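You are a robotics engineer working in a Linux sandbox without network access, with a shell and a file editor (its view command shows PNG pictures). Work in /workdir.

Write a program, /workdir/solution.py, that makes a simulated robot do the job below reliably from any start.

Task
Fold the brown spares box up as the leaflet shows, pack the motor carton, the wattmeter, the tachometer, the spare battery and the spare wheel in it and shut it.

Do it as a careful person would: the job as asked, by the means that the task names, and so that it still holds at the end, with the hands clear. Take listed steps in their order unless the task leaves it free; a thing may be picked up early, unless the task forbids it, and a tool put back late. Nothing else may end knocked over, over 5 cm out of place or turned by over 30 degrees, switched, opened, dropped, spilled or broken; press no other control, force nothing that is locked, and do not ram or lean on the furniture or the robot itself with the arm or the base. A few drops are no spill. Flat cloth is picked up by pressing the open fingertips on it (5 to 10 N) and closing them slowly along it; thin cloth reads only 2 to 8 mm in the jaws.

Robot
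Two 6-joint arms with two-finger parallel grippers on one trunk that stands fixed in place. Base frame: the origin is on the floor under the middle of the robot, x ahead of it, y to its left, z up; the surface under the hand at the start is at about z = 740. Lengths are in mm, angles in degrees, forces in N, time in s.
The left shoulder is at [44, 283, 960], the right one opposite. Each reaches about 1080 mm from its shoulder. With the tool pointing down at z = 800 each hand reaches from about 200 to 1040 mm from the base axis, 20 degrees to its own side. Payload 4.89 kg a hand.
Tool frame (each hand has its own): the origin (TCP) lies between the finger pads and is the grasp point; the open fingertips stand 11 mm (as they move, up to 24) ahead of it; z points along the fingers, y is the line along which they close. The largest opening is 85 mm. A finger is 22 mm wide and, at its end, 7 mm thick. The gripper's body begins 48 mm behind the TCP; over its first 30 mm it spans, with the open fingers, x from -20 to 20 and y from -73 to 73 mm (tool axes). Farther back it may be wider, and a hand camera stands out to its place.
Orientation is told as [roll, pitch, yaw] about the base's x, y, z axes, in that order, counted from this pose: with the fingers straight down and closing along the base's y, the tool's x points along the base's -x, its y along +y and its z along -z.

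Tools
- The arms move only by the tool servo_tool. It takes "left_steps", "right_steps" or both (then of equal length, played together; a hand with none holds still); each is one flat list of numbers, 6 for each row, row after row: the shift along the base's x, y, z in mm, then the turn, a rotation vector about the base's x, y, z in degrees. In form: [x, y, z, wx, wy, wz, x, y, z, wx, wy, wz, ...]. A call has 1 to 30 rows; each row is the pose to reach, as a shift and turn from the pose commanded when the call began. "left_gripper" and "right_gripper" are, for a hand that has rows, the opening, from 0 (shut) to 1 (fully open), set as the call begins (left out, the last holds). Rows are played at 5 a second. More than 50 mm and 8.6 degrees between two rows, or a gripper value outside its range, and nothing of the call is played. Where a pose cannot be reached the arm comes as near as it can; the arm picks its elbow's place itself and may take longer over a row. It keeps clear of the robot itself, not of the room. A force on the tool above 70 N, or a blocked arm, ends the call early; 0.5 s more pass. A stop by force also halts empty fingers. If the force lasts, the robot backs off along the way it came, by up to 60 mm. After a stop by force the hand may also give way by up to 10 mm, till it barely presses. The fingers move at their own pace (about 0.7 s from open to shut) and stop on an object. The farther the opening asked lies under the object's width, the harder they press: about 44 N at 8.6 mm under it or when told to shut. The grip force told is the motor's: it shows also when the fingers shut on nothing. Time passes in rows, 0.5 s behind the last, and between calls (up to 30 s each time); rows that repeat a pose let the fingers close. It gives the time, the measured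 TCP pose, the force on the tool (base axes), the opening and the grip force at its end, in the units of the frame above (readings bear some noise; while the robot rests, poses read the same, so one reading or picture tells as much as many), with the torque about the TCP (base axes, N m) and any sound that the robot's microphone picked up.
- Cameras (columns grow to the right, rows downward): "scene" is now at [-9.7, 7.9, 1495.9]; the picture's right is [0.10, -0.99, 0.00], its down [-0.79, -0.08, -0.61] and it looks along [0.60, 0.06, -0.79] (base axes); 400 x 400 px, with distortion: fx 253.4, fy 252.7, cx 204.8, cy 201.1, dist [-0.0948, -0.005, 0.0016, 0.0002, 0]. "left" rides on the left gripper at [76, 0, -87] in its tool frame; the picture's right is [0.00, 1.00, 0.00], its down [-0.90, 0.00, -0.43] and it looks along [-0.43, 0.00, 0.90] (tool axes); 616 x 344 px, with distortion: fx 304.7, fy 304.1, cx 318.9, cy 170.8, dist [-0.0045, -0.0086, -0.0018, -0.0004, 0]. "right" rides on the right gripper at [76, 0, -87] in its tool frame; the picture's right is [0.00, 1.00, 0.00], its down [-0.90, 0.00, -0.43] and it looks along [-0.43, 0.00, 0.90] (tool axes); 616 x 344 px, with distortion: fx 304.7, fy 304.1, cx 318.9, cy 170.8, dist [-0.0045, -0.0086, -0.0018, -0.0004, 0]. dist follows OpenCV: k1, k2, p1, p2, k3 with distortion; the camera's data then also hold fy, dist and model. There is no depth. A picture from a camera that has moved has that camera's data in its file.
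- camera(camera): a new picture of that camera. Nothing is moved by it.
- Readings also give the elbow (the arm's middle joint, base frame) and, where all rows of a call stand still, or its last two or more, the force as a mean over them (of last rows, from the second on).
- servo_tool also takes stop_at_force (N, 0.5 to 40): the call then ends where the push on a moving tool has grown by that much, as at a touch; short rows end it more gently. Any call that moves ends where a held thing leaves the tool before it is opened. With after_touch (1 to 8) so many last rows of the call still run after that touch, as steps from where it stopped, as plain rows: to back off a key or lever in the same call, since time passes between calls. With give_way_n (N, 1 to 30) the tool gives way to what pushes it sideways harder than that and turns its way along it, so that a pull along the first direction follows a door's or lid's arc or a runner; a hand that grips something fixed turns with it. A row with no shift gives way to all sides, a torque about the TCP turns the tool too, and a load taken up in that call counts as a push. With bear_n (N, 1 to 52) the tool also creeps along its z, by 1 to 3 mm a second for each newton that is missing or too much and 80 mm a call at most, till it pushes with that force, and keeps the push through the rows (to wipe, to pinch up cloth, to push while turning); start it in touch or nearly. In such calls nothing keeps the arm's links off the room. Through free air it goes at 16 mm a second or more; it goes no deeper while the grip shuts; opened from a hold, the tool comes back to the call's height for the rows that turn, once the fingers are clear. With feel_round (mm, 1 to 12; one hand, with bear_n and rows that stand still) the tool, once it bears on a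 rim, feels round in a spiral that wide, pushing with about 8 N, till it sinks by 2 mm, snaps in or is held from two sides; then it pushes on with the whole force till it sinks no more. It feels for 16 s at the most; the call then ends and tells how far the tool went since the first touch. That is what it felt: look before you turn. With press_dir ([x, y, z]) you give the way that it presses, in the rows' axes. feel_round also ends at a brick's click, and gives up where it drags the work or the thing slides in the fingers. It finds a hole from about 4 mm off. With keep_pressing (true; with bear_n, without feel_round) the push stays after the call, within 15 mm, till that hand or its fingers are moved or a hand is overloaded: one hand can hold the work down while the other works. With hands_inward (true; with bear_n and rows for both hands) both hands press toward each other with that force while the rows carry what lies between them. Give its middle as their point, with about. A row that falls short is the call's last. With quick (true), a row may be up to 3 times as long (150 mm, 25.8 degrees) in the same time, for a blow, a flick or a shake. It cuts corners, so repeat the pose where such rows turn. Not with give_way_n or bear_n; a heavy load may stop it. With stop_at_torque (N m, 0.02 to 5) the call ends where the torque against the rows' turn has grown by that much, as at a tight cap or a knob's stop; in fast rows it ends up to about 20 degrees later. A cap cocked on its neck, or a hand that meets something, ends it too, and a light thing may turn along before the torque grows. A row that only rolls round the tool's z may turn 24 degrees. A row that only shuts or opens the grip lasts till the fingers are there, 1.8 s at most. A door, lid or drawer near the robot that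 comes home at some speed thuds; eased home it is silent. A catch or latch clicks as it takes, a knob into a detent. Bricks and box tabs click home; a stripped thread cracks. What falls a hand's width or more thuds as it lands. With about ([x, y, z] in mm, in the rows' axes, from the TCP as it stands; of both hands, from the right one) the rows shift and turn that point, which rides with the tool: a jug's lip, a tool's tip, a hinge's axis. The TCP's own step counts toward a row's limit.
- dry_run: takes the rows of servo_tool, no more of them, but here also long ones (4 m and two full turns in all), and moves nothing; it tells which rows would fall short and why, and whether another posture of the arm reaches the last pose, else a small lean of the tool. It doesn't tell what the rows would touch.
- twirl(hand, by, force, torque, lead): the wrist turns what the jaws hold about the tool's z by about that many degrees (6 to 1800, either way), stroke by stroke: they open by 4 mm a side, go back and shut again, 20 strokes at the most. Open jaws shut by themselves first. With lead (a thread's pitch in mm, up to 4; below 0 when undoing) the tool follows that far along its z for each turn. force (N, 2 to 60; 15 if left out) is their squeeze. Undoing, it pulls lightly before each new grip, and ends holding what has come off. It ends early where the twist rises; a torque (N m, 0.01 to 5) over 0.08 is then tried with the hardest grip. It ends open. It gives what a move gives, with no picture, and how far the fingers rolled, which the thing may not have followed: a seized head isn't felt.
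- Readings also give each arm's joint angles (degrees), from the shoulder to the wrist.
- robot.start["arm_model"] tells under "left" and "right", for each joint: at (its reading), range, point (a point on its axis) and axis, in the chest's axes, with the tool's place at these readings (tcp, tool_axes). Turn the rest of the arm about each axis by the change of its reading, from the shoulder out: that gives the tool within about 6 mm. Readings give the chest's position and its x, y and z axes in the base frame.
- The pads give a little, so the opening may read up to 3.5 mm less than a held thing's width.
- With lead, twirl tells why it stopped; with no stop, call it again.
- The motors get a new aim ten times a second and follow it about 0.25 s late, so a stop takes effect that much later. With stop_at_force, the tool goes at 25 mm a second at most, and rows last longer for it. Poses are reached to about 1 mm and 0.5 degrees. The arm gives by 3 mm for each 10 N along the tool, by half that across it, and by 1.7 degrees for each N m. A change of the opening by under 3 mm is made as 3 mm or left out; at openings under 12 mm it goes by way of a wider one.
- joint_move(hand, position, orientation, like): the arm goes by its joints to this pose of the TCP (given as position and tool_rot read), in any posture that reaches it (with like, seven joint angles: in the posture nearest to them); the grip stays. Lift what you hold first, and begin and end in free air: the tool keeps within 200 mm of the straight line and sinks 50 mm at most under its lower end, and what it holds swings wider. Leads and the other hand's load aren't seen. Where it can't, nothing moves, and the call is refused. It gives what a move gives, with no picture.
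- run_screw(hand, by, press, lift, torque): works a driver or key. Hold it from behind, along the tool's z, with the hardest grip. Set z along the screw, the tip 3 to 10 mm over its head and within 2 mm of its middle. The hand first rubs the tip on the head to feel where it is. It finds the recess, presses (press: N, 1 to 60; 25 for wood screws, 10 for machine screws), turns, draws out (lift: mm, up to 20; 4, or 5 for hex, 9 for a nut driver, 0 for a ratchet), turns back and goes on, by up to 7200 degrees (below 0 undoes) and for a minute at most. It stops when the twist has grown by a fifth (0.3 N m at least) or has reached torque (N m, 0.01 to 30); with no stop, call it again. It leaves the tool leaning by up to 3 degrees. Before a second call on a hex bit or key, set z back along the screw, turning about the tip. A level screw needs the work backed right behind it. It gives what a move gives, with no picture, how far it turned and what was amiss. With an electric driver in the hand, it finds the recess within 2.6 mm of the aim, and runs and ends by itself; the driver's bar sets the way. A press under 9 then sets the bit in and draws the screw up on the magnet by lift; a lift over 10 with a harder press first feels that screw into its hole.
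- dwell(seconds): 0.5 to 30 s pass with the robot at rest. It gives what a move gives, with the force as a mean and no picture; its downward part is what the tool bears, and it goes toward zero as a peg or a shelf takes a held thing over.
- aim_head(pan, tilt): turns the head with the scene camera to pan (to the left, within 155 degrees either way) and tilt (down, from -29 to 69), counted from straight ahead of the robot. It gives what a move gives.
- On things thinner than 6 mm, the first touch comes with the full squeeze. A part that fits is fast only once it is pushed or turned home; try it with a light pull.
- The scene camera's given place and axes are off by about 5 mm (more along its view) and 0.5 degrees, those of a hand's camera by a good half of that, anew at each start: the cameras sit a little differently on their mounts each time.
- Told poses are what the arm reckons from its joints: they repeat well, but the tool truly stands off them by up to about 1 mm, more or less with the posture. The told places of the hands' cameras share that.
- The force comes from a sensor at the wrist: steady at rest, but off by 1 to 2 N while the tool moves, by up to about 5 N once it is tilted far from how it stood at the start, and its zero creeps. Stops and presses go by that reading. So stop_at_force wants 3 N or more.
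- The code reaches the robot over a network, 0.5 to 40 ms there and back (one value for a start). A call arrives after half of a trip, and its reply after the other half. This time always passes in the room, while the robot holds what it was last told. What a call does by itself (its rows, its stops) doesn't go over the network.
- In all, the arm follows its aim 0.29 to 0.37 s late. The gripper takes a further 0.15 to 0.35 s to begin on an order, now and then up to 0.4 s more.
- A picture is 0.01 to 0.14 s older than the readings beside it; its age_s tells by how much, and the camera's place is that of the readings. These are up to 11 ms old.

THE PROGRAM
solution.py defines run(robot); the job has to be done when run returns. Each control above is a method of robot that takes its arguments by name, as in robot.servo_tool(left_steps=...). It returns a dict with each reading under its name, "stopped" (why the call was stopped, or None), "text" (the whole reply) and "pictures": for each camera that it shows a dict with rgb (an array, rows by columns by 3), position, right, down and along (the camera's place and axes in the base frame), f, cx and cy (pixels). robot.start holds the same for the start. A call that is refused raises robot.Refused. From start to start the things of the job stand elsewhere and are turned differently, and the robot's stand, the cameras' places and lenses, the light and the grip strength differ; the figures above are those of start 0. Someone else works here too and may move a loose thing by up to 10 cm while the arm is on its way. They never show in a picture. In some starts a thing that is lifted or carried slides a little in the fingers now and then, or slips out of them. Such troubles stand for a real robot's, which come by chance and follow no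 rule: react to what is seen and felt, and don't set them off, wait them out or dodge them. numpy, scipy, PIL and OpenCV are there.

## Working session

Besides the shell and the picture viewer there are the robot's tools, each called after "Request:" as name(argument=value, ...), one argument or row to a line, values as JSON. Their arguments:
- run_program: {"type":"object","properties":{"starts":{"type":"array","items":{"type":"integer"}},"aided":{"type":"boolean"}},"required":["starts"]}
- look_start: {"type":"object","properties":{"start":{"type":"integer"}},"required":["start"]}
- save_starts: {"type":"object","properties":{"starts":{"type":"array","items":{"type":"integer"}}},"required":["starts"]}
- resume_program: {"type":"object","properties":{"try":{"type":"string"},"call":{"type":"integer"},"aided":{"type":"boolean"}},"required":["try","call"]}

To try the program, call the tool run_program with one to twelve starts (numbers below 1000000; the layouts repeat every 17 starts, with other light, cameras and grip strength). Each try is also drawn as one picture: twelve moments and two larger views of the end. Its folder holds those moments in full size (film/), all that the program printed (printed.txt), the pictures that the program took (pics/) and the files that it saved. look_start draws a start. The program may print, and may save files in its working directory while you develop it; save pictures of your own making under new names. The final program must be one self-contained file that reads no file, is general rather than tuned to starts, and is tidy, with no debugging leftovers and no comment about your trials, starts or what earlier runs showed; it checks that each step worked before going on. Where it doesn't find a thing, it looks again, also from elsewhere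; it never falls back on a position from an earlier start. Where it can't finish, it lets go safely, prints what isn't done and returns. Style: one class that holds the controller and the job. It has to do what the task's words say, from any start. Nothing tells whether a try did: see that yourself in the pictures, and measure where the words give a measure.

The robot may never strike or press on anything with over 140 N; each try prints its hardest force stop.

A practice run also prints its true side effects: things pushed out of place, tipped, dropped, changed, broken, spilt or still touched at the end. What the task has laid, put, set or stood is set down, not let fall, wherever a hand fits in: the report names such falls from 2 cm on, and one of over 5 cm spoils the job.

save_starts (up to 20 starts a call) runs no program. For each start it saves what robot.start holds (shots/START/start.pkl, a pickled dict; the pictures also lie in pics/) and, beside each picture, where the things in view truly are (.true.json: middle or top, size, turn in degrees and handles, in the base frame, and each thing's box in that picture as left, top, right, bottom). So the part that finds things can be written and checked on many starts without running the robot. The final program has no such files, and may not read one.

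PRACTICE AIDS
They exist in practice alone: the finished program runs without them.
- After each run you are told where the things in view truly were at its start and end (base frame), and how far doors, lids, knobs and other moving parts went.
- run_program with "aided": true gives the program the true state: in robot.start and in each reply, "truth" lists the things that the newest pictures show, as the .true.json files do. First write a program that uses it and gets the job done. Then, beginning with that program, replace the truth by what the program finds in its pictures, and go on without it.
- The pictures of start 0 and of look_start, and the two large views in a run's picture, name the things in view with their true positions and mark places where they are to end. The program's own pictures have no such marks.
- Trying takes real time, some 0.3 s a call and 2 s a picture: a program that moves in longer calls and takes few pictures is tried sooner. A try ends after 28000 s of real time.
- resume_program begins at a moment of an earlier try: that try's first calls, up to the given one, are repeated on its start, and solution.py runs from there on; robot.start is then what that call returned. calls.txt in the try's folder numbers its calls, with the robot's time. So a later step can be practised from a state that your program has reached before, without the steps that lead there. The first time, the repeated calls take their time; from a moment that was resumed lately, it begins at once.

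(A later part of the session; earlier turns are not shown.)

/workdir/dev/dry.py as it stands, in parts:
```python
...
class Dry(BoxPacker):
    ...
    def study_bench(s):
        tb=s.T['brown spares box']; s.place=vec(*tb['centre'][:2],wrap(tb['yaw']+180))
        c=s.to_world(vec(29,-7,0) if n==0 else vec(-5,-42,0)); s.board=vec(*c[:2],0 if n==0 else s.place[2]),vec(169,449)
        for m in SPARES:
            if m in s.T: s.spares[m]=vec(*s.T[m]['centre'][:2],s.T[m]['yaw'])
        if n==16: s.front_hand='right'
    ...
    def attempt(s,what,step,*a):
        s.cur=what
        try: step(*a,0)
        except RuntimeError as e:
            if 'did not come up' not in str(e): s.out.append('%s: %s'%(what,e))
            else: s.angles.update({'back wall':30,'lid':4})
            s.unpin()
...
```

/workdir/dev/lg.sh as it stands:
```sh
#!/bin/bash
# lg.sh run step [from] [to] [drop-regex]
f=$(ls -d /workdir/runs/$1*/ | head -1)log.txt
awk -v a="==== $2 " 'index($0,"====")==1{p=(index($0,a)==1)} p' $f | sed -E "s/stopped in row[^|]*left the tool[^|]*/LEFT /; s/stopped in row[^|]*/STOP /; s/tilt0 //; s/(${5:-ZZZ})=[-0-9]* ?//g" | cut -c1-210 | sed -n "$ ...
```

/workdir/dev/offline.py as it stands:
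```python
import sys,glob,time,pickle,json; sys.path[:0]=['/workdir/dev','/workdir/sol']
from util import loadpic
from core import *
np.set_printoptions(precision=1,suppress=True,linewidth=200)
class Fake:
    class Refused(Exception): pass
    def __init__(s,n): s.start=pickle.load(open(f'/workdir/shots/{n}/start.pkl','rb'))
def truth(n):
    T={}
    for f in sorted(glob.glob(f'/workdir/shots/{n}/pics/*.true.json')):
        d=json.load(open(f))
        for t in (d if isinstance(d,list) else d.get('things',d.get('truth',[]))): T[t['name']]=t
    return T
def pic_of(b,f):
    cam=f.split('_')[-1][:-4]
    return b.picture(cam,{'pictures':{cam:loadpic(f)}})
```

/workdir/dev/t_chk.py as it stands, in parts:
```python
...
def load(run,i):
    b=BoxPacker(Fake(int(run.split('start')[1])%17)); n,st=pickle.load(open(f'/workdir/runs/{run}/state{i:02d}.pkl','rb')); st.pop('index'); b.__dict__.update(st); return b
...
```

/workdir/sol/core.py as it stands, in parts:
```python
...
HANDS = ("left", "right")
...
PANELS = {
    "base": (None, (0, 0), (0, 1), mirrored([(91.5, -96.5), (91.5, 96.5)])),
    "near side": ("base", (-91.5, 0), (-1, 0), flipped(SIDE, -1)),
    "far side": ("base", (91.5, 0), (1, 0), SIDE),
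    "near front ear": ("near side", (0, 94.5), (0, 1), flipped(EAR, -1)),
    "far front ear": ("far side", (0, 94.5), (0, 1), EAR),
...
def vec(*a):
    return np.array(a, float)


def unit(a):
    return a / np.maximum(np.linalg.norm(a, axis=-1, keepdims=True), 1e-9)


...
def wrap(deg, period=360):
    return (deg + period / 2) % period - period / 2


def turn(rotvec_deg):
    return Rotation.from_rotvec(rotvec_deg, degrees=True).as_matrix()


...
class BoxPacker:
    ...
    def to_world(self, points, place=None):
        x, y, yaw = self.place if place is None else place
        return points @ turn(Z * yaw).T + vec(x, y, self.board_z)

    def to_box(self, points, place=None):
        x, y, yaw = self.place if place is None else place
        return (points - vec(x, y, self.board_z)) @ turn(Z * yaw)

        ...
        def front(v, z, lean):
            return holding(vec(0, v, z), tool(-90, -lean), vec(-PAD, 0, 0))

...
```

Request:
run_program(
  starts=[14,0,13,9],
  aided=true,
)

```text
start 14: the program ran to its end; ended at 62 s after 31 calls; force stops 0; side effects: none; picture: runs/046_start14/film.png
truly, at the start (base frame, mm): brown spares box middle [628.0, -81.0, 756.0], turned -180.0 degrees; motor carton middle [716.0, 273.0, 766.0], turned -90.0 degrees; brown spares box inside top [628.0, -83.0, 758.0], turned -180.0 degrees; wattmeter middle [626.0, 272.0, 765.0], turned -90.0 degrees; tachometer middle [536.0, 272.0, 765.0], turned -90.0 degrees; spare battery middle [820.0, 174.0, 757.0], turned 91.0 degrees; spare wheel middle [546.0, 174.0, 763.0], turned -90.0 degrees; brown spares box back wall middle [628.0, -204.0, 756.0], turned to -0.0 degrees (shut 90.0, open 0.0); brown spares box left back ear middle [746.0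, -203.0, 756.0], turned to 0.0 degrees (shut 90.0, open 0.0); packing board middle [623.0, -123.0, 747.0], turned -90.0 degrees; brown spares box left side middle [746.0, -80.0, 756.0], turned to 0.0 degrees (shut 90.0, open 0.0); brown spares box lid middle [629.0, -322.0, 756.0], turned to 0.0 degrees (shut 90.0, open 0.0); brown spares box right back ear middle [510.0, -204.0, 756.0], turned to 0.0 degrees (shut 90.0, open 0.0); brown spares box left lid wing middle [737.0, -325.0, 756.0], turned to 0.0 degrees (shut 90.0, open 0.0); brown spares box right side middle [510.0, -82.0, 756.0], turned to 0.0 degrees (shut 90.0, open 0.0); spares box leaflet middle [937.0, -146.0, 873.0], turned -93.0 degrees
truly, at the end (base frame, mm): brown spares box middle [628.0, -81.0, 756.0], turned -180.0 degrees; motor carton middle [716.0, 273.0, 766.0], turned -90.0 degrees; brown spares box inside top [628.0, -83.0, 758.0], turned -180.0 degrees; wattmeter middle [626.0, 272.0, 765.0], turned -90.0 degrees; tachometer middle [536.0, 272.0, 765.0], turned -90.0 degrees; spare battery middle [820.0, 174.0, 757.0], turned 91.0 degrees; spare wheel middle [546.0, 174.0, 763.0], turned -90.0 degrees; brown spares box right lid wing middle [521.0, -326.0, 756.0], turned to 0.0 degrees (shut 90.0, open 0.0); brown spares box lid middle [629.0, -322.0, 757.0], turned to -0.0 degrees (shut 90.0, open 0.0); brown spares box lid flap middle [630.0, -436.0, 756.0], turned to 0.0 degrees (shut 90.0, open 0.0); brown spares box right front ear middle [509.0, 41.0, 756.0], turned to -0.0 degrees (shut 90.0, open 0.0); brown spares box wall top middle [627.0, 72.0, 756.0], turned to -0.0 degrees (shut 90.0, open 0.0); brown spares box back wall middle [628.0, -204.0, 756.0], turned to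 0.0 degrees (shut 90.0, open 0.0); brown spares box right back ear middle [510.0, -204.0, 757.0], turned to 0.0 degrees (shut 90.0, open 0.0); brown spares box front wall middle [627.0, 42.0, 756.0], turned to -0.0 degrees (shut 90.0, open 0.0); brown spares box inner wall middle [627.0, 102.0, 756.0], turned to -0.0 degrees (shut 90.0, open 0.0)
truly, parts that move: brown spares box back wall turns from 90 (shut) to 0 (open) degrees: -0 at the start, -0 to -0 on the way, 0 at the end; brown spares box left back ear turns from 90 (shut) to 0 (open) degrees: 0 at the start, 0 to 0 on the way, 0 at the end; brown spares box left side turns from 90 (shut) to 0 (open) degrees: 0 at the start, 0 to 0 on the way, 0 at the end; brown spares box lid turns from 90 (shut) to 0 (open) degrees: 0 at the start, 0 to 0 on the way, -0 at the end; brown spares box right back ear turns from 90 (shut) to 0 (open) degrees: 0 at the start, 0 to 0 on the way, 0 at the end; brown spares box left lid wing turns from 90 (shut) to 0 (open) degrees: 0 at the start, 0 to 0 on the way, 0 at the end; brown spares box right side turns from 90 (shut) to 0 (open) degrees: 0 at the start, 0 to 0 on the way, 0 at the end; brown spares box right lid wing turns from 90 (shut) to 0 (open) degrees: 0 at the start, 0 to 0 on the way, 0 at the end

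start 0: the program ran to its end; ended at 61 s after 31 calls; force stops 0; side effects: none; picture: runs/046_start0/film.png
truly, at the start (base frame, mm): brown spares box middle [604.0, -151.0, 756.0], turned -174.0 degrees; motor carton middle [732.0, 239.0, 766.0], turned -90.0 degrees; brown spares box inside top [605.0, -153.0, 758.0], turned -174.0 degrees; wattmeter middle [642.0, 240.0, 765.0], turned -90.0 degrees; tachometer middle [552.0, 240.0, 765.0], turned -90.0 degrees; spare battery middle [807.0, 161.0, 766.0], turned -4.0 degrees; spare wheel middle [561.0, 142.0, 763.0], turned -90.0 degrees; brown spares box back wall middle [618.0, -274.0, 756.0], turned to -0.0 degrees (shut 90.0, open 0.0); packing board middle [634.0, -155.0, 747.0], turned -90.0 degrees; brown spares box right side middle [487.0, -164.0, 756.0], turned to 0.0 degrees (shut 90.0, open 0.0); brown spares box right back ear middle [500.0, -286.0, 756.0], turned to 0.0 degrees (shut 90.0, open 0.0); brown spares box left side middle [722.0, -138.0, 756.0], turned to 0.0 degrees (shut 90.0, open 0.0); brown spares box left back ear middle [735.0, -260.0, 756.0], turned to 0.0 degrees (shut 90.0, open 0.0); brown spares box lid middle [631.0, -391.0, 756.0], turned to 0.0 degrees (shut 90.0, open 0.0); brown spares box front wall middle [591.0, -29.0, 756.0], turned to -0.0 degrees (shut 90.0, open 0.0); brown spares box right lid wing middle [524.0, -407.0, 756.0], turned to 0.0 degrees (shut 90.0, open 0.0)
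truly, at the end (base frame, mm): brown spares box middle [604.0, -151.0, 756.0], turned -174.0 degrees; motor carton middle [732.0, 239.0, 766.0], turned -90.0 degrees; brown spares box inside top [605.0, -153.0, 758.0], turned -174.0 degrees; wattmeter middle [642.0, 240.0, 765.0], turned -90.0 degrees; tachometer middle [552.0, 240.0, 765.0], turned -90.0 degrees; spare battery middle [807.0, 161.0, 766.0], turned -4.0 degrees; spare wheel middle [561.0, 142.0, 763.0], turned -90.0 degrees; brown spares box right lid wing middle [524.0, -407.0, 756.0], turned to 0.0 degrees (shut 90.0, open 0.0); brown spares box lid middle [631.0, -391.0, 756.0], turned to -0.0 degrees (shut 90.0, open 0.0); brown spares box lid flap middle [643.0, -504.0, 756.0], turned to 0.0 degrees (shut 90.0, open 0.0); brown spares box right front ear middle [474.0, -43.0, 756.0], turned to 0.0 degrees (shut 90.0, open 0.0); brown spares box right back ear middle [500.0, -286.0, 757.0], turned to 0.0 degrees (shut 90.0, open 0.0); brown spares box wall top middle [588.0, 1.0, 756.0], turned to -0.0 degrees (shut 90.0, open 0.0); brown spares box back wall middle [618.0, -274.0, 756.0], turned to 0.0 degrees (shut 90.0, open 0.0); brown spares box front wall middle [591.0, -29.0, 756.0], turned to 0.0 degrees (shut 90.0, open 0.0); brown spares box inner wall middle [584.0, 30.0, 756.0], turned to -0.0 degrees (shut 90.0, open 0.0)
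truly, parts that move: brown spares box back wall turns from 90 (shut) to 0 (open) degrees: -0 at the start, -0 to -0 on the way, 0 at the end; brown spares box right side turns from 90 (shut) to 0 (open) degrees: 0 at the start, 0 to 0 on the way, 0 at the end; brown spares box right back ear turns from 90 (shut) to 0 (open) degrees: 0 at the start, 0 to 0 on the way, 0 at the end; brown spares box left side turns from 90 (shut) to 0 (open) degrees: 0 at the start, 0 to 0 on the way, 0 at the end; brown spares box left back ear turns from 90 (shut) to 0 (open) degrees: 0 at the start, 0 to 0 on the way, 0 at the end; brown spares box lid turns from 90 (shut) to 0 (open) degrees: 0 at the start, 0 to 0 on the way, -0 at the end; brown spares box front wall turns from 90 (shut) to 0 (open) degrees: -0 at the start, -0 to -0 on the way, 0 at the end; brown spares box right lid wing turns from 90 (shut) to 0 (open) degrees: 0 at the start, 0 to 0 on the way, 0 at the end

start 13: the program ran to its end; ended at 63 s after 31 calls; force stops 0; side effects: none; picture: runs/046_start13/film.png
truly, at the start (base frame, mm): brown spares box middle [784.0, -20.0, 756.0], turned -179.0 degrees; motor carton middle [866.0, 336.0, 766.0], turned -89.0 degrees; brown spares box inside top [784.0, -21.0, 758.0], turned -179.0 degrees; wattmeter middle [776.0, 334.0, 765.0], turned -89.0 degrees; tachometer middle [686.0, 332.0, 765.0], turned -89.0 degrees; spare battery middle [930.0, 244.0, 766.0], turned -76.0 degrees; spare wheel middle [698.0, 234.0, 763.0], turned -89.0 degrees; brown spares box right back ear middle [669.0, -145.0, 756.0], turned to 0.0 degrees (shut 90.0, open 0.0); brown spares box right side middle [666.0, -22.0, 756.0], turned to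 0.0 degrees (shut 90.0, open 0.0); brown spares box right lid wing middle [682.0, -267.0, 756.0], turned to 0.0 degrees (shut 90.0, open 0.0); brown spares box right front ear middle [663.0, 100.0, 756.0], turned to -0.0 degrees (shut 90.0, open 0.0); brown spares box back wall middle [787.0, -143.0, 756.0], turned to -0.0 degrees (shut 90.0, open 0.0); packing board middle [780.0, -61.0, 747.0], turned -89.0 degrees; brown spares box lid middle [789.0, -261.0, 756.0], turned to 0.0 degrees (shut 90.0, open 0.0); brown spares box front wall middle [781.0, 104.0, 756.0], turned to -0.0 degrees (shut 90.0, open 0.0); brown spares box wall top middle [781.0, 134.0, 756.0], turned to -0.0 degrees (shut 90.0, open 0.0)
truly, at the end (base frame, mm): brown spares box middle [784.0, -20.0, 756.0], turned -179.0 degrees; motor carton middle [866.0, 336.0, 766.0], turned -89.0 degrees; brown spares box inside top [784.0, -21.0, 758.0], turned -179.0 degrees; wattmeter middle [776.0, 334.0, 765.0], turned -89.0 degrees; tachometer middle [686.0, 332.0, 765.0], turned -89.0 degrees; spare battery middle [930.0, 244.0, 766.0], turned -76.0 degrees; spare wheel middle [698.0, 234.0, 763.0], turned -89.0 degrees; brown spares box right lid wing middle [682.0, -267.0, 756.0], turned to -0.0 degrees (shut 90.0, open 0.0); brown spares box lid middle [789.0, -261.0, 756.0], turned to -0.0 degrees (shut 90.0, open 0.0); brown spares box lid flap middle [792.0, -374.0, 756.0], turned to 0.0 degrees (shut 90.0, open 0.0); brown spares box right front ear middle [663.0, 100.0, 756.0], turned to -0.0 degrees (shut 90.0, open 0.0); brown spares box back wall middle [787.0, -143.0, 756.0], turned to 0.0 degrees (shut 90.0, open 0.0); brown spares box right back ear middle [669.0, -145.0,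 756.0], turned to 0.0 degrees (shut 90.0, open 0.0); brown spares box wall top middle [781.0, 134.0, 756.0], turned to -0.0 degrees (shut 90.0, open 0.0); brown spares box front wall middle [781.0, 104.0, 756.0], turned to -0.0 degrees (shut 90.0, open 0.0); brown spares box inner wall middle [780.0, 163.0, 756.0], turned to -0.0 degrees (shut 90.0, open 0.0)
truly, parts that move: brown spares box right back ear turns from 90 (shut) to 0 (open) degrees: 0 at the start, 0 to 0 on the way, 0 at the end; brown spares box right side turns from 90 (shut) to 0 (open) degrees: 0 at the start, 0 to 0 on the way, 0 at the end; brown spares box right lid wing turns from 90 (shut) to 0 (open) degrees: 0 at the start, 0 to 0 on the way, -0 at the end; brown spares box right front ear turns from 90 (shut) to 0 (open) degrees: -0 at the start, -0 to -0 on the way, -0 at the end; brown spares box back wall turns from 90 (shut) to 0 (open) degrees: -0 at the start, -0 to -0 on the way, 0 at the end; brown spares box lid turns from 90 (shut) to 0 (open) degrees: 0 at the start, 0 to 0 on the way, -0 at the end; brown spares box front wall turns from 90 (shut) to 0 (open) degrees: -0 at the start, -0 to -0 on the way, -0 at the end; brown spares box wall top turns from 90 (shut) to 0 (open) degrees: -0 at the start, -0 to -0 on the way, -0 at the end

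start 9: the program ran to its end; ended at 62 s after 31 calls; force stops 0; side effects: none; picture: runs/046_start9/film.png
truly, at the start (base frame, mm): brown spares box middle [685.0, -108.0, 756.0], turned 178.0 degrees; motor carton middle [784.0, 242.0, 766.0], turned -92.0 degrees; brown spares box inside top [685.0, -110.0, 758.0], turned 178.0 degrees; wattmeter middle [694.0, 245.0, 765.0], turned -92.0 degrees; tachometer middle [604.0, 247.0, 765.0], turned -92.0 degrees; spare battery middle [850.0, 135.0, 766.0], turned -89.0 degrees; spare wheel middle [612.0, 149.0, 763.0], turned -92.0 degrees; brown spares box right back ear middle [563.0, -227.0, 756.0], turned to 0.0 degrees (shut 90.0, open 0.0); brown spares box right side middle [567.0, -105.0, 756.0], turned to 0.0 degrees (shut 90.0, open 0.0); brown spares box back wall middle [681.0, -231.0, 756.0], turned to -0.0 degrees (shut 90.0, open 0.0); brown spares box right lid wing middle [570.0, -350.0, 756.0], turned to 0.0 degrees (shut 90.0, open 0.0); packing board middle [678.0, -150.0, 747.0], turned -92.0 degrees; brown spares box right front ear middle [570.0, 18.0, 756.0], turned to -0.0 degrees (shut 90.0, open 0.0); brown spares box lid middle [678.0, -349.0, 756.0], turned to 0.0 degrees (shut 90.0, open 0.0); brown spares box front wall middle [688.0, 15.0, 756.0], turned to -0.0 degrees (shut 90.0, open 0.0); brown spares box left back ear middle [799.0, -234.0, 756.0], turned to 0.0 degrees (shut 90.0, open 0.0)
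truly, at the end (base frame, mm): brown spares box middle [685.0, -108.0, 756.0], turned 178.0 degrees; motor carton middle [784.0, 242.0, 766.0], turned -92.0 degrees; brown spares box inside top [685.0, -110.0, 758.0], turned 178.0 degrees; wattmeter middle [694.0, 245.0, 765.0], turned -92.0 degrees; tachometer middle [604.0, 247.0, 765.0], turned -92.0 degrees; spare battery middle [850.0, 135.0, 766.0], turned -89.0 degrees; spare wheel middle [612.0, 149.0, 763.0], turned -92.0 degrees; brown spares box right lid wing middle [570.0, -350.0, 756.0], turned to 0.0 degrees (shut 90.0, open 0.0); brown spares box lid middle [678.0, -349.0, 756.0], turned to -0.0 degrees (shut 90.0, open 0.0); brown spares box lid flap middle [675.0, -463.0, 756.0], turned to 0.0 degrees (shut 90.0, open 0.0); brown spares box right front ear middle [570.0, 18.0, 756.0], turned to -0.0 degrees (shut 90.0, open 0.0); brown spares box right back ear middle [563.0, -227.0, 757.0], turned to 0.0 degrees (shut 90.0, open 0.0); brown spares box wall top middle [689.0, 45.0, 756.0], turned to -0.0 degrees (shut 90.0, open 0.0); brown spares box back wall middle [681.0, -231.0, 756.0], turned to 0.0 degrees (shut 90.0, open 0.0); brown spares box front wall middle [688.0, 15.0, 756.0], turned to -0.0 degrees (shut 90.0, open 0.0); brown spares box inner wall middle [690.0, 74.0, 756.0], turned to -0.0 degrees (shut 90.0, open 0.0)
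truly, parts that move: brown spares box right back ear turns from 90 (shut) to 0 (open) degrees: 0 at the start, 0 to 0 on the way, 0 at the end; brown spares box right side turns from 90 (shut) to 0 (open) degrees: 0 at the start, 0 to 0 on the way, 0 at the end; brown spares box back wall turns from 90 (shut) to 0 (open) degrees: -0 at the start, -0 to -0 on the way, 0 at the end; brown spares box right lid wing turns from 90 (shut) to 0 (open) degrees: 0 at the start, 0 to 0 on the way, 0 at the end; brown spares box right front ear turns from 90 (shut) to 0 (open) degrees: -0 at the start, -0 to -0 on the way, -0 at the end; brown spares box lid turns from 90 (shut) to 0 (open) degrees: 0 at the start, 0 to 0 on the way, -0 at the end; brown spares box front wall turns from 90 (shut) to 0 (open) degrees: -0 at the start, -0 to -0 on the way, -0 at the end; brown spares box left back ear turns from 90 (shut) to 0 (open) degrees: 0 at the start, 0 to 0 on the way, 0 at the end
```

```bash
cd /workdir && cat > dev/t_lamp2.py <<'E'
import pickle,numpy as np,cv2,sys,glob
sys.path.insert(0,'/workdir/sol')
from core import *
from PIL import Image
np.set_printoptions(precision=0,suppress=True)
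M=Image.new('RGB',(616*3,344*2))
for r,n in enumerate((14,0,13,9)):
    place,board,mount,pics=pickle.load(open(glob.glob(f'/workdir/runs/046_start{n}/**/lamp.pkl',recursive=True)[0],'rb'))
    rays=[]
    for j,p in enumerate(pics):
        if r<2 and j: M.paste(Image.fromarray(p['rgb']),(616*(j-1),344*r))
        rgb=p['rgb'].astype(int); m=(rgb.min(2)>225).astype(np.uint8)
        k,lab,stats,cen=cv2.connectedComponentsWithStats(m)
        lens=np.array([[p['f'],0,p['cx']],[0,p['fy'],p['cy']],[0,0,1]])
        for i in range(1,k):
            w,h,a=stats[i,2:5]
            if (j or cen[i][0]<200) and (400 if j else 70)<a<6000 and abs(w-h)<0.25*w and a>0.6*w*h:
                f=cv2.undistortPoints(cen[i].reshape(1,1,2),lens,np.array(p['dist'],float))[0,0]
                d=unit(np.column_stack([p['right'],p['down'],p['along']])@np.r_[f,1])
                R=turn(Z*board[0][2]); e=(np.array(p['position'])-np.r_[board[0][:2],755])@R; d=d@R
                rays.append((e,d)); print('  ',n,j,cen[i],a)
    P=[np.eye(3)-np.outer(d,d) for e,d in rays]
    x=np.linalg.solve(sum(P),sum(p@e for p,(e,d) in zip(P,rays))); print(n,'lamp in board frame',x,[int(np.linalg.norm(p@(x-e))) for p,(e,d) in zip(P,rays)],board)
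M.save('/workdir/pics/m.png')
E
python3 dev/t_lamp2.py
```

```text
   14 1 [336. 270.] 513
   14 2 [329. 273.] 715
   14 3 [323. 290.] 851
14 lamp in board frame [151. 531. 247.] [0, 0, 0] (array([ 622., -124.,    0.]), array([169., 448.]))
   0 2 [288. 273.] 573
   0 3 [321. 285.] 600
0 lamp in board frame [140. 561. 251.] [0, 0] (array([ 634., -156.,    0.]), array([168., 448.]))
   13 1 [325. 270.] 572
   13 2 [319. 275.] 827
   13 3 [307. 293.] 985
13 lamp in board frame [160. 509. 248.] [0, 0, 0] (array([780., -61.,   1.]), array([169., 448.]))
   9 1 [352. 268.] 515
   9 2 [345. 270.] 673
   9 3 [346. 288.] 924
9 lamp in board frame [137. 557. 245.] [0, 0, 0] (array([ 676., -151.,   -2.]), array([169., 446.]))
```

View /workdir/pics/m.png

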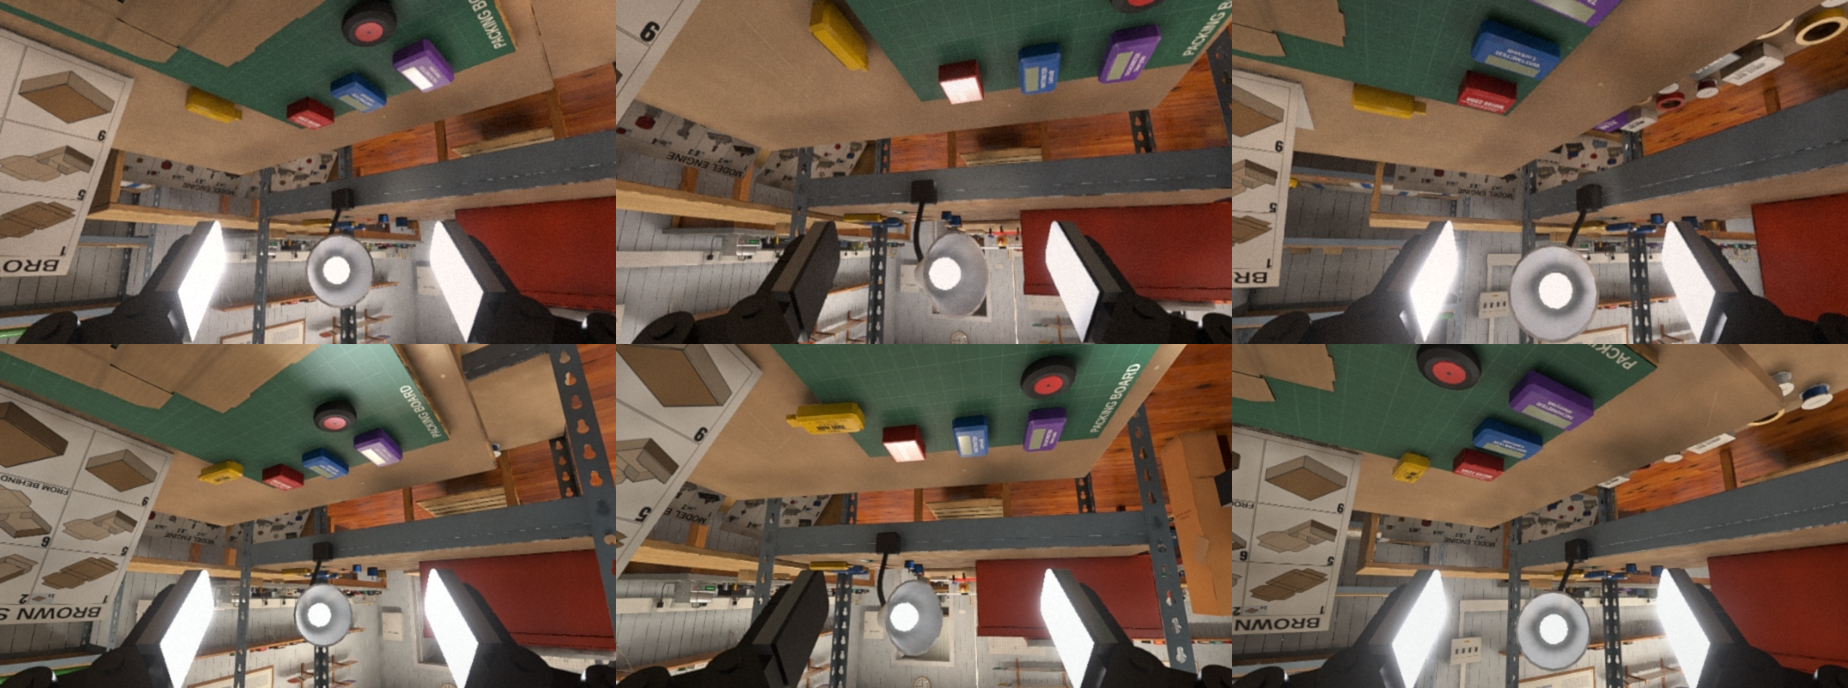

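```bash
cd /workdir && cat > dev/t_tri.py <<'E'
import pickle,numpy as np,cv2,sys,glob,json
sys.path.insert(0,'/workdir/sol')
from core import *
np.set_printoptions(precision=0,suppress=True)
def ray(p,px,board):
    lens=np.array([[p['f'],0,p['cx']],[0,p['fy'],p['cy']],[0,0,1]])
    f=cv2.undistortPoints(np.array(px,float).reshape(1,1,2),lens,np.array(p['dist'],float))[0,0]
    d=unit(np.column_stack([p['right'],p['down'],p['along']])@np.r_[f,1])
    R=turn(Z*board[0][2]); return (np.array(p['position'])-np.r_[board[0][:2],755])@R, d@R
def tri(rays):
    P=[np.eye(3)-np.outer(d,d) for e,d in rays]
    x=np.linalg.solve(sum(P),sum(p@e for p,(e,d) in zip(P,rays))); return x,[int(np.linalg.norm(p@(x-e))) for p,(e,d) in zip(P,rays)]
place,board,mount,pics=pickle.load(open(glob.glob(f'/workdir/runs/046_start14/**/lamp.pkl',recursive=True)[0],'rb'))
x,_=tri([ray(p,q,board) for p,q in zip(pics[1:],((343,198),(307,191),(356,197)))]); print('clamp',x,_)
print('rim',tri([ray(p,q,board) for p,q in zip(pics[1:],((340,271),(343,275),(321,290)))]))
def onv(p,q,v):
    e,d=ray(p,q,board); return e+d*(v-e[1])/d[1]
for nm,q in (('post low',(25,400)),('post mid',(30,270)),('post up',(0,235)),('far post',(122,130)),('far post top',(108,20)),('upper shelf beam',(0,95)),('upper beam far',(115,50))): print(nm,onv(pics[0],q,x[1]+10))
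for n in range(17):
    t={}
    for c in ('scene','right','left'):
        T=json.load(open(f'/workdir/shots/{n}/pics/000_{c}.true.json')); T=T if isinstance(T,list) else T.get('things',T)
        t.update({x['name']:x for x in T})
    if 'spares box leaflet' in t and 'packing board' in t:
        b=t['packing board']; R=turn(Z*(b['yaw']+90)); f=lambda k:(np.array(t[k]['centre'])-b['centre'])@R
        print(n,'leaflet',f('spares box leaflet'),round(t['spares box leaflet']['yaw']-b['yaw']),'battery',f('spare battery') if 'spare battery' in t else '', round(wrap(t['spare battery']['yaw']-b['yaw']-90,180)) if 'spare battery' in t else '',t.get('spare battery',{}).get('tilt'))
E
python3 dev/t_tri.py
```

```text
clamp [226. 648.  96.] [2, 1, 1]
rim (array([126., 512., 246.]), [1, 2, 2])
post low [-567.  658.  -63.]
post mid [-288.  658.  197.]
post up [-299.  658.  349.]
far post [474. 658. 267.]
far post top [530. 658. 731.]
upper shelf beam [-123.  658.  622.]
upper beam far [554. 658. 610.]
14 leaflet [314. -23. 126.] -3 battery [197. 297.  10.] -89 90
```

```bash
cd /workdir
cat dev/dry.py; nproc; cd dev; time python3 dry.py 16 2>&1 | tail -20
```

```text
# dry simulation: perfect robot without physics, to catch plain errors and look at the plans
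exec(open('/workdir/dev/offline.py').read())
import traceback
class Dry(BoxPacker):
    def __init__(s,n):
        super().__init__(Fake(n)); s.T=truth(n); s.op={h:85. for h in HANDS}; s.worst={}; s.rows=0; s.cur=''; s.out=[]
    def measured(s,h): return s.command[h] if hasattr(s,'command') else super().measured(h)
    def opening(s,h): return s.op[h]
    def force(s,h): return s.fake_force
    fake_force=vec(0,0,30)
    def move(s,hand,path,opening=None,step=40,spin=8,hold=0,**o):
        rows=s.between([s.aim(hand)]+path,step,spin); s.rows+=len(rows)+hold+2.5
        if opening is not None: s.op[hand]=opening
        who=traceback.extract_stack(limit=3)
        if who[1].name=='slide_box' and opening==0: s.op[hand]=3
        if who[0].name=='pick_spare' and opening==0: s.op[hand]=SPARES[s.cur.replace('pack the ','')][3][1]
        st=s.strain(hand,rows); g=s.gap(s.hand_balls(hand,rows,s.op[hand]),s.hand_balls(OTHER[hand],[s.aim(OTHER[hand])],s.op[OTHER[hand]]))
        if st>5: s.out.append('%s:%s strain %.0f'%(s.cur,hand[0],st))
        if g<5: s.out.append('%s:%s gap %.0f'%(s.cur,hand[0],g))
        s.command[hand]=s.tcp_of(*rows[-1]); s.clicks=2
        if 'bear_n' in o and 'keep_pressing' not in o:
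            p,R=s.command[hand]; s.command[hand]=p+vec(*o['press_dir'])*7,R
            s.fake_force=-10*vec(*o['press_dir'])@turn(Z*s.place[2])+30*Z
        return False
    def study_bench(s):
        tb=s.T['brown spares box']; s.place=vec(*tb['centre'][:2],wrap(tb['yaw']+180))
        c=s.to_world(vec(29,-7,0) if n==0 else vec(-5,-42,0)); s.board=vec(*c[:2],0 if n==0 else s.place[2]),vec(169,449)
        for m in SPARES:
            if m in s.T: s.spares[m]=vec(*s.T[m]['centre'][:2],s.T[m]['yaw'])
        if n==16: s.front_hand='right'
    def picture(s,c,r=None): return None
    def fit_box(s,*a,**k): pass
    def borne_out(s,*a): return True
    def agreement(s,*a): return 100,0
    def project(s,pic,p): return p
    def sample(s,*a): return np.ones(1)
    def note_spares(s,pic):
        for m in SPARES:
            if m not in s.spares: s.spares[m]=vec(*s.T[m]['centre'][:2],s.T[m]['yaw'])
        return s.spares
    def check_folded(s,hand,rests,v):
        s.angles.update(rests); s.survey(hand,[((0, v, 220), -90 if v > 0 else 90)])
    def check_packed(s,names):
        s.survey(s.front_hand,TRAY_VIEWS)
        for m in names: s.spares[m]=vec(*s.to_world(vec(*SPARES[m][4],0))[:2],SPARES[m][5]+s.place[2])
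    def find_spare(s,*a): return None
    def plan_pin(s,*a,**k):
        p=super().plan_pin(*a,**k); s.pins.append('%s%s%s'%(a[0][0],p[0][:2].round().astype(int),tool_angles(p[1]).round().astype(int))); return p
    def lock_tabs(s,h,w): s.out.append('way%d'%w); super().lock_tabs(h,w)
    def best_place(s,*a):
        p=super().best_place(*a); s.out.append('slide%s'%s.to_box(vec(*p[:2],0))[:2].round()); return p
    def attempt(s,what,step,*a):
        s.cur=what
        try: step(*a,0)
        except RuntimeError as e:
            if 'did not come up' not in str(e): s.out.append('%s: %s'%(what,e))
            else: s.angles.update({'back wall':30,'lid':4})
            s.unpin()
class P(dict):
    def __missing__(s,k): return None
Dry.picture=lambda s,c,r=None:P()
for n in map(int,sys.argv[1:]):
    t=time.time(); b=Dry(n); b.pins=[]; b.run(); print(n,'time %.0f cpu %.0f'%(b.rows/5,time.time()-t),*dict.fromkeys(b.out),sep=' | '); print('    ',*b.pins)
2
The box is folded, packed and shut.
16 | time 516 cpu 3 | fold the near side:l strain 7 | fold the near side:l strain 8 | slide[-60. -26.] | fold the far side:l strain 8 | fold the front ears: there is no room to hold the card down | fold the back ears:r strain 49 | fold the back ears:r strain 37 | fold and lock the front wall: there is no room to hold the card down | slide[-12. 135.] | fold the near wing: there is no room to hold the card down | shut the lid:l strain 24 | shut the lid:l strain 39 | shut the lid:l strain 34 | shut the lid:l strain 33
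     l[ 0 85][  0 -28 -28] l[-30  65][  0 -18 -18] l[-50  70][  0 -14 -14] l[-30  -5][  0 -17 -10] l[ -8 -22][  0 -10 -17] l[ -55 -198][  0 -15 -26] l[ -45 -235][  0 -28 -28] l[  0 -25][  0 -26 -15]
real	0m4.328s
user	0m3.395s
sys	0m0.235s
```

```bash
cd /workdir && cat runs/038_start16/printed.txt | cut -c1-200 | head; dev/lg.sh 038_start16 1 1 22 'ZZ' | cut -c1-170; cat > dev/scan16.py <<'E'
import sys; args=sys.argv[1:]; sys.argv=sys.argv[:1]
exec(open('/workdir/dev/dry.py').read())
import copy
n=16
b=Dry(n); b.pins=[]; b.study_bench(); b.spares={}
print('shoulders in board frame',{h:b.to_box(b.shoulder[h],b.board[0]).round() for h in HANDS})
A1={'near side':85}; A2=dict(A1,**{'far side':85}); A3=dict(A2,**{'near front ear':83,'far front ear':83}); A4=dict(A3,**{'near back ear':83,'far back ear':83})
A5=dict(A4,**{"front wall": 89.5, "wall top": 85, "inner wall": 95}); A6=dict(A5,**{'near wing':94}); A7=dict(A6,**{'far wing':94}); A8=dict(A7,flap=68); A9=dict(A8,**{'back wall':35,'lid':7})
S={'near':({},'fold_side',('near side',)),'far':(A1,'fold_side',('far side',)),'fears':(A2,'fold_ears',('front',)),'bears':(A3,'fold_ears',('back',)),
   'front':(A4,'fold_front_wall',()),'back':(A5,'fold_back_wall',()),'nwing':(A5,'fold_wing',('near wing',)),'fwing':(A6,'fold_wing',('far wing',)),'flap':(A7,'fold_flap',()),'stand':(A8,'stand_lid_up',()),'shut':(A9,'shut_lid',())}
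Dry.survey=lambda s,*a:P()
Dry.check_folded=lambda s,*a:None
yaw=float(args[0]); hand=args[1]
US=(-130,-100,-70,-40,0); VS=(42,120,200,270,330)
for name in args[2:] or S:
    A,f,a=S[name]; print(name,'u:',US)
    for v in VS:
        row=[]
        for u in US:
            b.place=vec(*b.to_world(vec(u,v,0),b.board[0])[:2],b.board[0][2]+yaw); b.angles=dict(dict.fromkeys(PANELS,0.),**A); b.out=[]; b.pinning=None; b.front_hand=hand
            b.command=dict(b.home)
            b.attempt(name,getattr(b,f),*a)
            st=[(int(o.split()[-1]),o.split(':')[1][0]) for o in b.out if 'strain' in o]; g=[int(o.split()[-1]) for o in b.out if ' gap' in o]
            row.append('%-9s'%('NOROOM' if any('no room' in o for o in b.out) else 'MEET' if any('meet' in o for o in b.out) else ('%s%d'%max(st)[::-1] if st else 'ok')+(' g%d'%min(g) if g else '')))
        print('  v=%3d '%v,*row)
E
cd dev; time python3 scan16.py 0 left
```

```text
  look  n=3 ([470.0, -579.0, 756.0], 135.0, 0) BW=-0 LBE=0 LS=0 L=0 RBE=0 RFE=-0 RLW=0 RS=0
  look  n=5 ([470.0, -579.0, 756.0], 135.0, 0) BW=-0 LBE=0 LLW=0 L=0 LF=0 RBE=0 RLW=0 RS=0
  look  n=7 ([470.0, -579.0, 756.0], 135.0, 0) BW=-0 LBE=0 LS=0 L=0 RBE=0 RFE=-0 RLW=0 RS=0
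  look  n=9 ([470.0, -579.0, 756.0], 135.0, 0) BW=-0 FW=-0 IW=0 LFE=-0 LS=0 RFE=-0 RS=0 WT=-0
  look  n=11 ([470.0, -579.0, 756.0], 135.0, 0) FW=-0 IW=0 LFE=-0 LS=0 RBE=0 RFE=-0 RS=0 WT=-0
  look  n=13 ([470.0, -579.0, 756.0], 135.0, 0) BW=-0 LBE=0 LLW=0 L=0 LF=0 RBE=0 RLW=0 RS=0
  look  n=15 ([470.0, -579.0, 756.0], 135.0, 0) BW=-0 FW=-0 IW=0 LFE=-0 LS=0 RFE=-0 RS=0 WT=-0
  look  n=17 ([470.0, -579.0, 756.0], 135.0, 0) BW=-0 FW=-0 IW=0 LFE=-0 LS=0 RFE=-0 RS=0 WT=-0
  look  n=19 ([470.0, -579.0, 756.0], 135.0, 0) FW=-0 IW=0 LFE=-0 LS=0 RFE=-0 RS=0 WT=-0
  look  n=21 ([470.0, -579.0, 756.0], 135.0, 0) FW=-0 IW=0 LFE=-0 LS=0 RFE=-0 RS=0 WT=-0
shoulders in board frame {'left': array([-991.,  458.,  205.]), 'right': array([-397., -135.,  205.])}
near u: (-130, -100, -70, -40, 0)
  v= 42  r81       r62       r41       r17       ok       
  v=120  r14       ok        ok        ok        ok       
  v=200  ok        ok        ok        ok        ok       
  v=270  ok        ok        ok        ok        ok       
  v=330  ok        ok        ok        ok        l16      
far u: (-130, -100, -70, -40, 0)
  v= 42  ok        ok        ok        ok        ok       
  v=120  ok        ok        ok        ok        ok       
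  v=200  ok        ok        ok        ok        ok       
  v=270  ok        ok        ok        ok        ok       
  v=330  ok        ok        ok        ok        ok       
fears u: (-130, -100, -70, -40, 0)
  v= 42  l136      l164      l193      l222      l261     
  v=120  l117      l147      l176      l205      l245     
  v=200  l104      l134      l164      l193      l233     
  v=270  l98       l128      l158      l188      l228     
  v=330  l97       l127      l157      l187      l226     
bears u: (-130, -100, -70, -40, 0)
  v= 42  r119      r90       r61       r31       NOROOM   
  v=120  r79       r56       r31       r5        ok       
  v=200  r19       ok        ok        ok        ok       
  v=270  ok        ok        ok        ok        l7       
  v=330  ok        ok        l7        ok        ok       
front u: (-130, -100, -70, -40, 0)
  v= 42  l64       l92       l120      l148      l186     
  v=120  l42       l69       l98       l127      l166     
  v=200  l55       l55       l81       l111      l150     
  v=270  l56       l56       l72       l102      l141     
  v=330  l53       l53       l68       l98       l137     
back u: (-130, -100, -70, -40, 0)
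  v= 42  ok        ok        ok        ok        NOROOM   
  v=120  ok        ok        ok        ok        ok       
  v=200  r15       ok        ok        ok        ok       
  v=270  r19       ok        ok        ok        ok       
  v=330  r6        ok        ok        ok        ok       
nwing u: (-130, -100, -70, -40, 0)
  v= 42  NOROOM    NOROOM    NOROOM    NOROOM    NOROOM   
  v=120  r141 g3   r112      NOROOM    NOROOM    NOROOM   
  v=200  r129      r101      r73       NOROOM    NOROOM   
  v=270  r85       r64       r40       r16       NOROOM   
  v=330  r37       r20       ok        ok        NOROOM   
fwing u: (-130, -100, -70, -40, 0)
  v= 42  ok        l6        NOROOM    NOROOM    NOROOM   
  v=120  ok        ok        l7        NOROOM    NOROOM   
  v=200  ok        ok        ok        ok        NOROOM   
  v=270  ok        ok        ok        ok        ok       
  v=330  ok        ok        ok        ok        ok       
flap u: (-130, -100, -70, -40, 0)
  v= 42  ok        ok        NOROOM    NOROOM    NOROOM   
  v=120  ok        ok        ok        NOROOM    NOROOM   
  v=200  r17       ok        ok        ok        NOROOM   
  v=270  r19       ok        ok        ok        ok       
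  v=330  r6        ok        ok        ok        ok       
stand u: (-130, -100, -70, -40, 0)
  v= 42  ok        ok        ok        l9        NOROOM   
  v=120  r6        ok        ok        ok        ok       
  v=200  r20       ok        ok        ok        ok       
  v=270  r11       ok        ok        ok        ok       
  v=330  ok        ok        ok        ok        ok       
shut u: (-130, -100, -70, -40, 0)
  v= 42  l5        l34       l63       l91       l130     
  v=120  ok        l13       l43       l72       l111     
  v=200  ok        ok        l29       l58       l98      
  v=270  ok        ok        l23       l53       l93      
  v=330  ok        ok        l30       l60       l99      awk: fatal: cannot open file `/workdir/runs/038_start16/log.txt' for reading: No such file or directory

real	0m34.737s
user	0m34.473s
sys	0m0.383s
```

```bash
cd /workdir/dev; echo YAW 0 right; python3 scan16.py 0 right fears front | tail -n +2; for y in 25 45; do echo YAW $y left; python3 scan16.py $y left front shut| tail -n +2; done;  echo YAW -25; python3 scan16.py -25 right nwing fwing flap fears | tail -n +2; echo YAW -45;  python3 scan16.py -45 right front nwing | tail -n +2
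```

```text
YAW 0 right
fears u: (-130, -100, -70, -40, 0)
  v= 42  NOROOM    NOROOM    NOROOM    NOROOM    NOROOM   
  v=120  NOROOM    NOROOM    NOROOM    NOROOM    NOROOM   
  v=200  NOROOM    NOROOM    MEET      NOROOM    NOROOM   
  v=270  MEET      MEET      MEET      MEET      NOROOM   
  v=330  MEET      MEET      MEET      MEET      MEET     
front u: (-130, -100, -70, -40, 0)
  v= 42  NOROOM    NOROOM    NOROOM    NOROOM    NOROOM   
  v=120  NOROOM    NOROOM    NOROOM    NOROOM    NOROOM   
  v=200  NOROOM    NOROOM    NOROOM    NOROOM    NOROOM   
  v=270  NOROOM    NOROOM    NOROOM    NOROOM    NOROOM   
  v=330  ok        ok        ok        ok        ok g5    
YAW 25 left
front u: (-130, -100, -70, -40, 0)
  v= 42  l21       l49       l77       l105      l143     
  v=120  ok        l26       l55       l84       l122     
  v=200  ok        l9        l38       l67       l107     
  v=270  ok        ok        l29       l59       l98      
  v=330  l11       l11       l25       l55       l95      
shut u: (-130, -100, -70, -40, 0)
  v= 42  ok        ok        l13       l41       l80      
  v=120  ok        ok        ok        l20       l59      
  v=200  ok        ok        ok        ok        l44      
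  v=270  ok        ok        ok        ok        l36      
  v=330  ok        ok        ok        ok        l34      
YAW 45 left
front u: (-130, -100, -70, -40, 0)
  v= 42  ok        l27       l54       l82       l119     
  v=120  ok        ok        l28       l56       l95      
  v=200  ok        ok        l8        l38       l77      
  v=270  ok        ok        ok        l27       l66      
  v=330  ok        ok        ok        l21       l61      
shut u: (-130, -100, -70, -40, 0)
  v= 42  ok        ok        ok        l15       l52      
  v=120  ok        ok        ok        ok        l29      
  v=200  ok        ok        ok        ok        l11      
  v=270  ok        ok        ok        ok        ok       
  v=330  ok        ok        ok        ok        ok       
YAW -25
nwing u: (-130, -100, -70, -40, 0)
  v= 42  NOROOM    NOROOM    NOROOM    NOROOM    NOROOM   
  v=120  r190      r178      r158      r134      NOROOM   
  v=200  r111 g5   r104 g0   r93       r78       NOROOM   
  v=270  r47 g-1   r38 g-4   r29 g-8   r17 g4    l6 g-4   
  v=330  ok g-5    ok g-5    ok        ok        l14 g-4  
fwing u: (-130, -100, -70, -40, 0)
  v= 42  r24       ok        ok        ok        l8       
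  v=120  r43       r13       ok        ok        ok       
  v=200  r35       r6        ok        ok        ok       
  v=270  r6        ok        ok        ok        ok       
  v=330  ok        ok        ok        ok        ok       
flap u: (-130, -100, -70, -40, 0)
  v= 42  r89       r73       r53       r31       NOROOM   
  v=120  NOROOM    MEET      r98 g-25  r71       r35      
  v=200  r179      r149      r119      r89       r49      
  v=270  r156      r132      r105      r77       r39      
  v=330  r111      r93       r72       r48       r15      
fears u: (-130, -100, -70, -40, 0)
  v= 42  MEET      MEET      MEET      MEET      NOROOM   
  v=120  MEET      MEET      MEET      MEET      MEET     
  v=200  MEET      MEET      MEET      MEET      MEET     
  v=270  MEET      MEET      MEET      MEET      MEET     
  v=330  MEET      MEET      MEET      MEET      ok       
YAW -45
front u: (-130, -100, -70, -40, 0)
  v= 42  ok        ok        ok        ok        NOROOM   
  v=120  r24       r20       r17       r13       r9       
  v=200  r44       r40       r36       r32       r27      
  v=270  r59       r55       r50       r46       r41      
  v=330  r59       r60       r59       r57       r52      
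nwing u: (-130, -100, -70, -40, 0)
  v= 42  r213      r192      r171      NOROOM    NOROOM   
  v=120  r142      r131 g-2  r115 g-9  r95 g-12  NOROOM   
  v=200  r63 g2    r57 g1    r46 g-11  r32 g-11  l13      
  v=270  ok g-3    ok g-4    ok g-4    ok g-9    ok g3    
  v=330  ok g-7    ok g-7    ok g-7    l11 g-7   MEET     
```

```bash
cd /workdir/dev; sed -i 's/^US=.*/US=(-130,-115,-100,-85,-70); VS=(240,270,300,330)/' scan16.py; for y in 12 24; do echo YAW $y left; python3 scan16.py $y left near fears bears front back nwing flap shut| tail -n +2 | awk '/u:/{printf "\n%-6s",$1;next}{$1="";$2="";printf "%s |",$0}'; echo; done
```

```text
YAW 12 left

near    ok ok ok ok |  ok ok ok ok |  ok ok ok ok |  ok ok ok ok |
fears   l83 l98 l112 l127 |  l81 l96 l111 l126 |  l81 l96 l111 l126 |  l81 l96 l111 l126 |
bears   ok ok ok ok |  ok ok ok ok |  ok ok ok ok |  ok ok ok ok |
front   l31 l31 l40 l55 |  l36 l36 l37 l52 |  l41 l41 l41 l49 |  l46 l46 l46 l48 |
back    ok ok ok ok |  ok ok ok ok |  ok ok ok ok |  ok ok ok ok |
nwing   r53 r39 r25 r11 |  r41 r28 r14 ok |  r25 r13 l8 ok |  r7 ok ok l12 |
flap    ok ok ok ok |  ok ok ok ok |  ok ok ok ok |  ok ok ok ok |
shut    ok ok ok ok |  ok ok ok ok |  ok ok ok ok |  ok ok ok ok |
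YAW 24 left

near    ok ok ok ok |  ok ok ok ok |  ok ok ok ok |  ok ok ok ok |
fears   l46 l61 l76 l91 |  l46 l61 l75 l90 |  l46 l61 l76 l91 |  l47 l62 l77 l92 |
bears   ok ok ok ok |  ok ok ok ok |  ok ok ok ok |  ok ok ok ok |
front   ok ok l19 l34 |  ok ok l16 l31 |  l9 l9 l13 l28 |  l14 l14 l14 l27 |
back    ok ok ok ok |  ok ok ok ok |  ok ok ok ok |  ok ok ok ok |
nwing   ok l5 ok NOROOM |  ok l8 ok l8 |  ok ok ok l7 |  l7 ok ok ok |
flap    ok ok l5 l6 |  ok ok ok l8 |  ok ok ok ok |  ok ok ok ok |
shut    ok ok ok ok |  ok ok ok ok |  ok ok ok ok |  ok ok ok ok |
```

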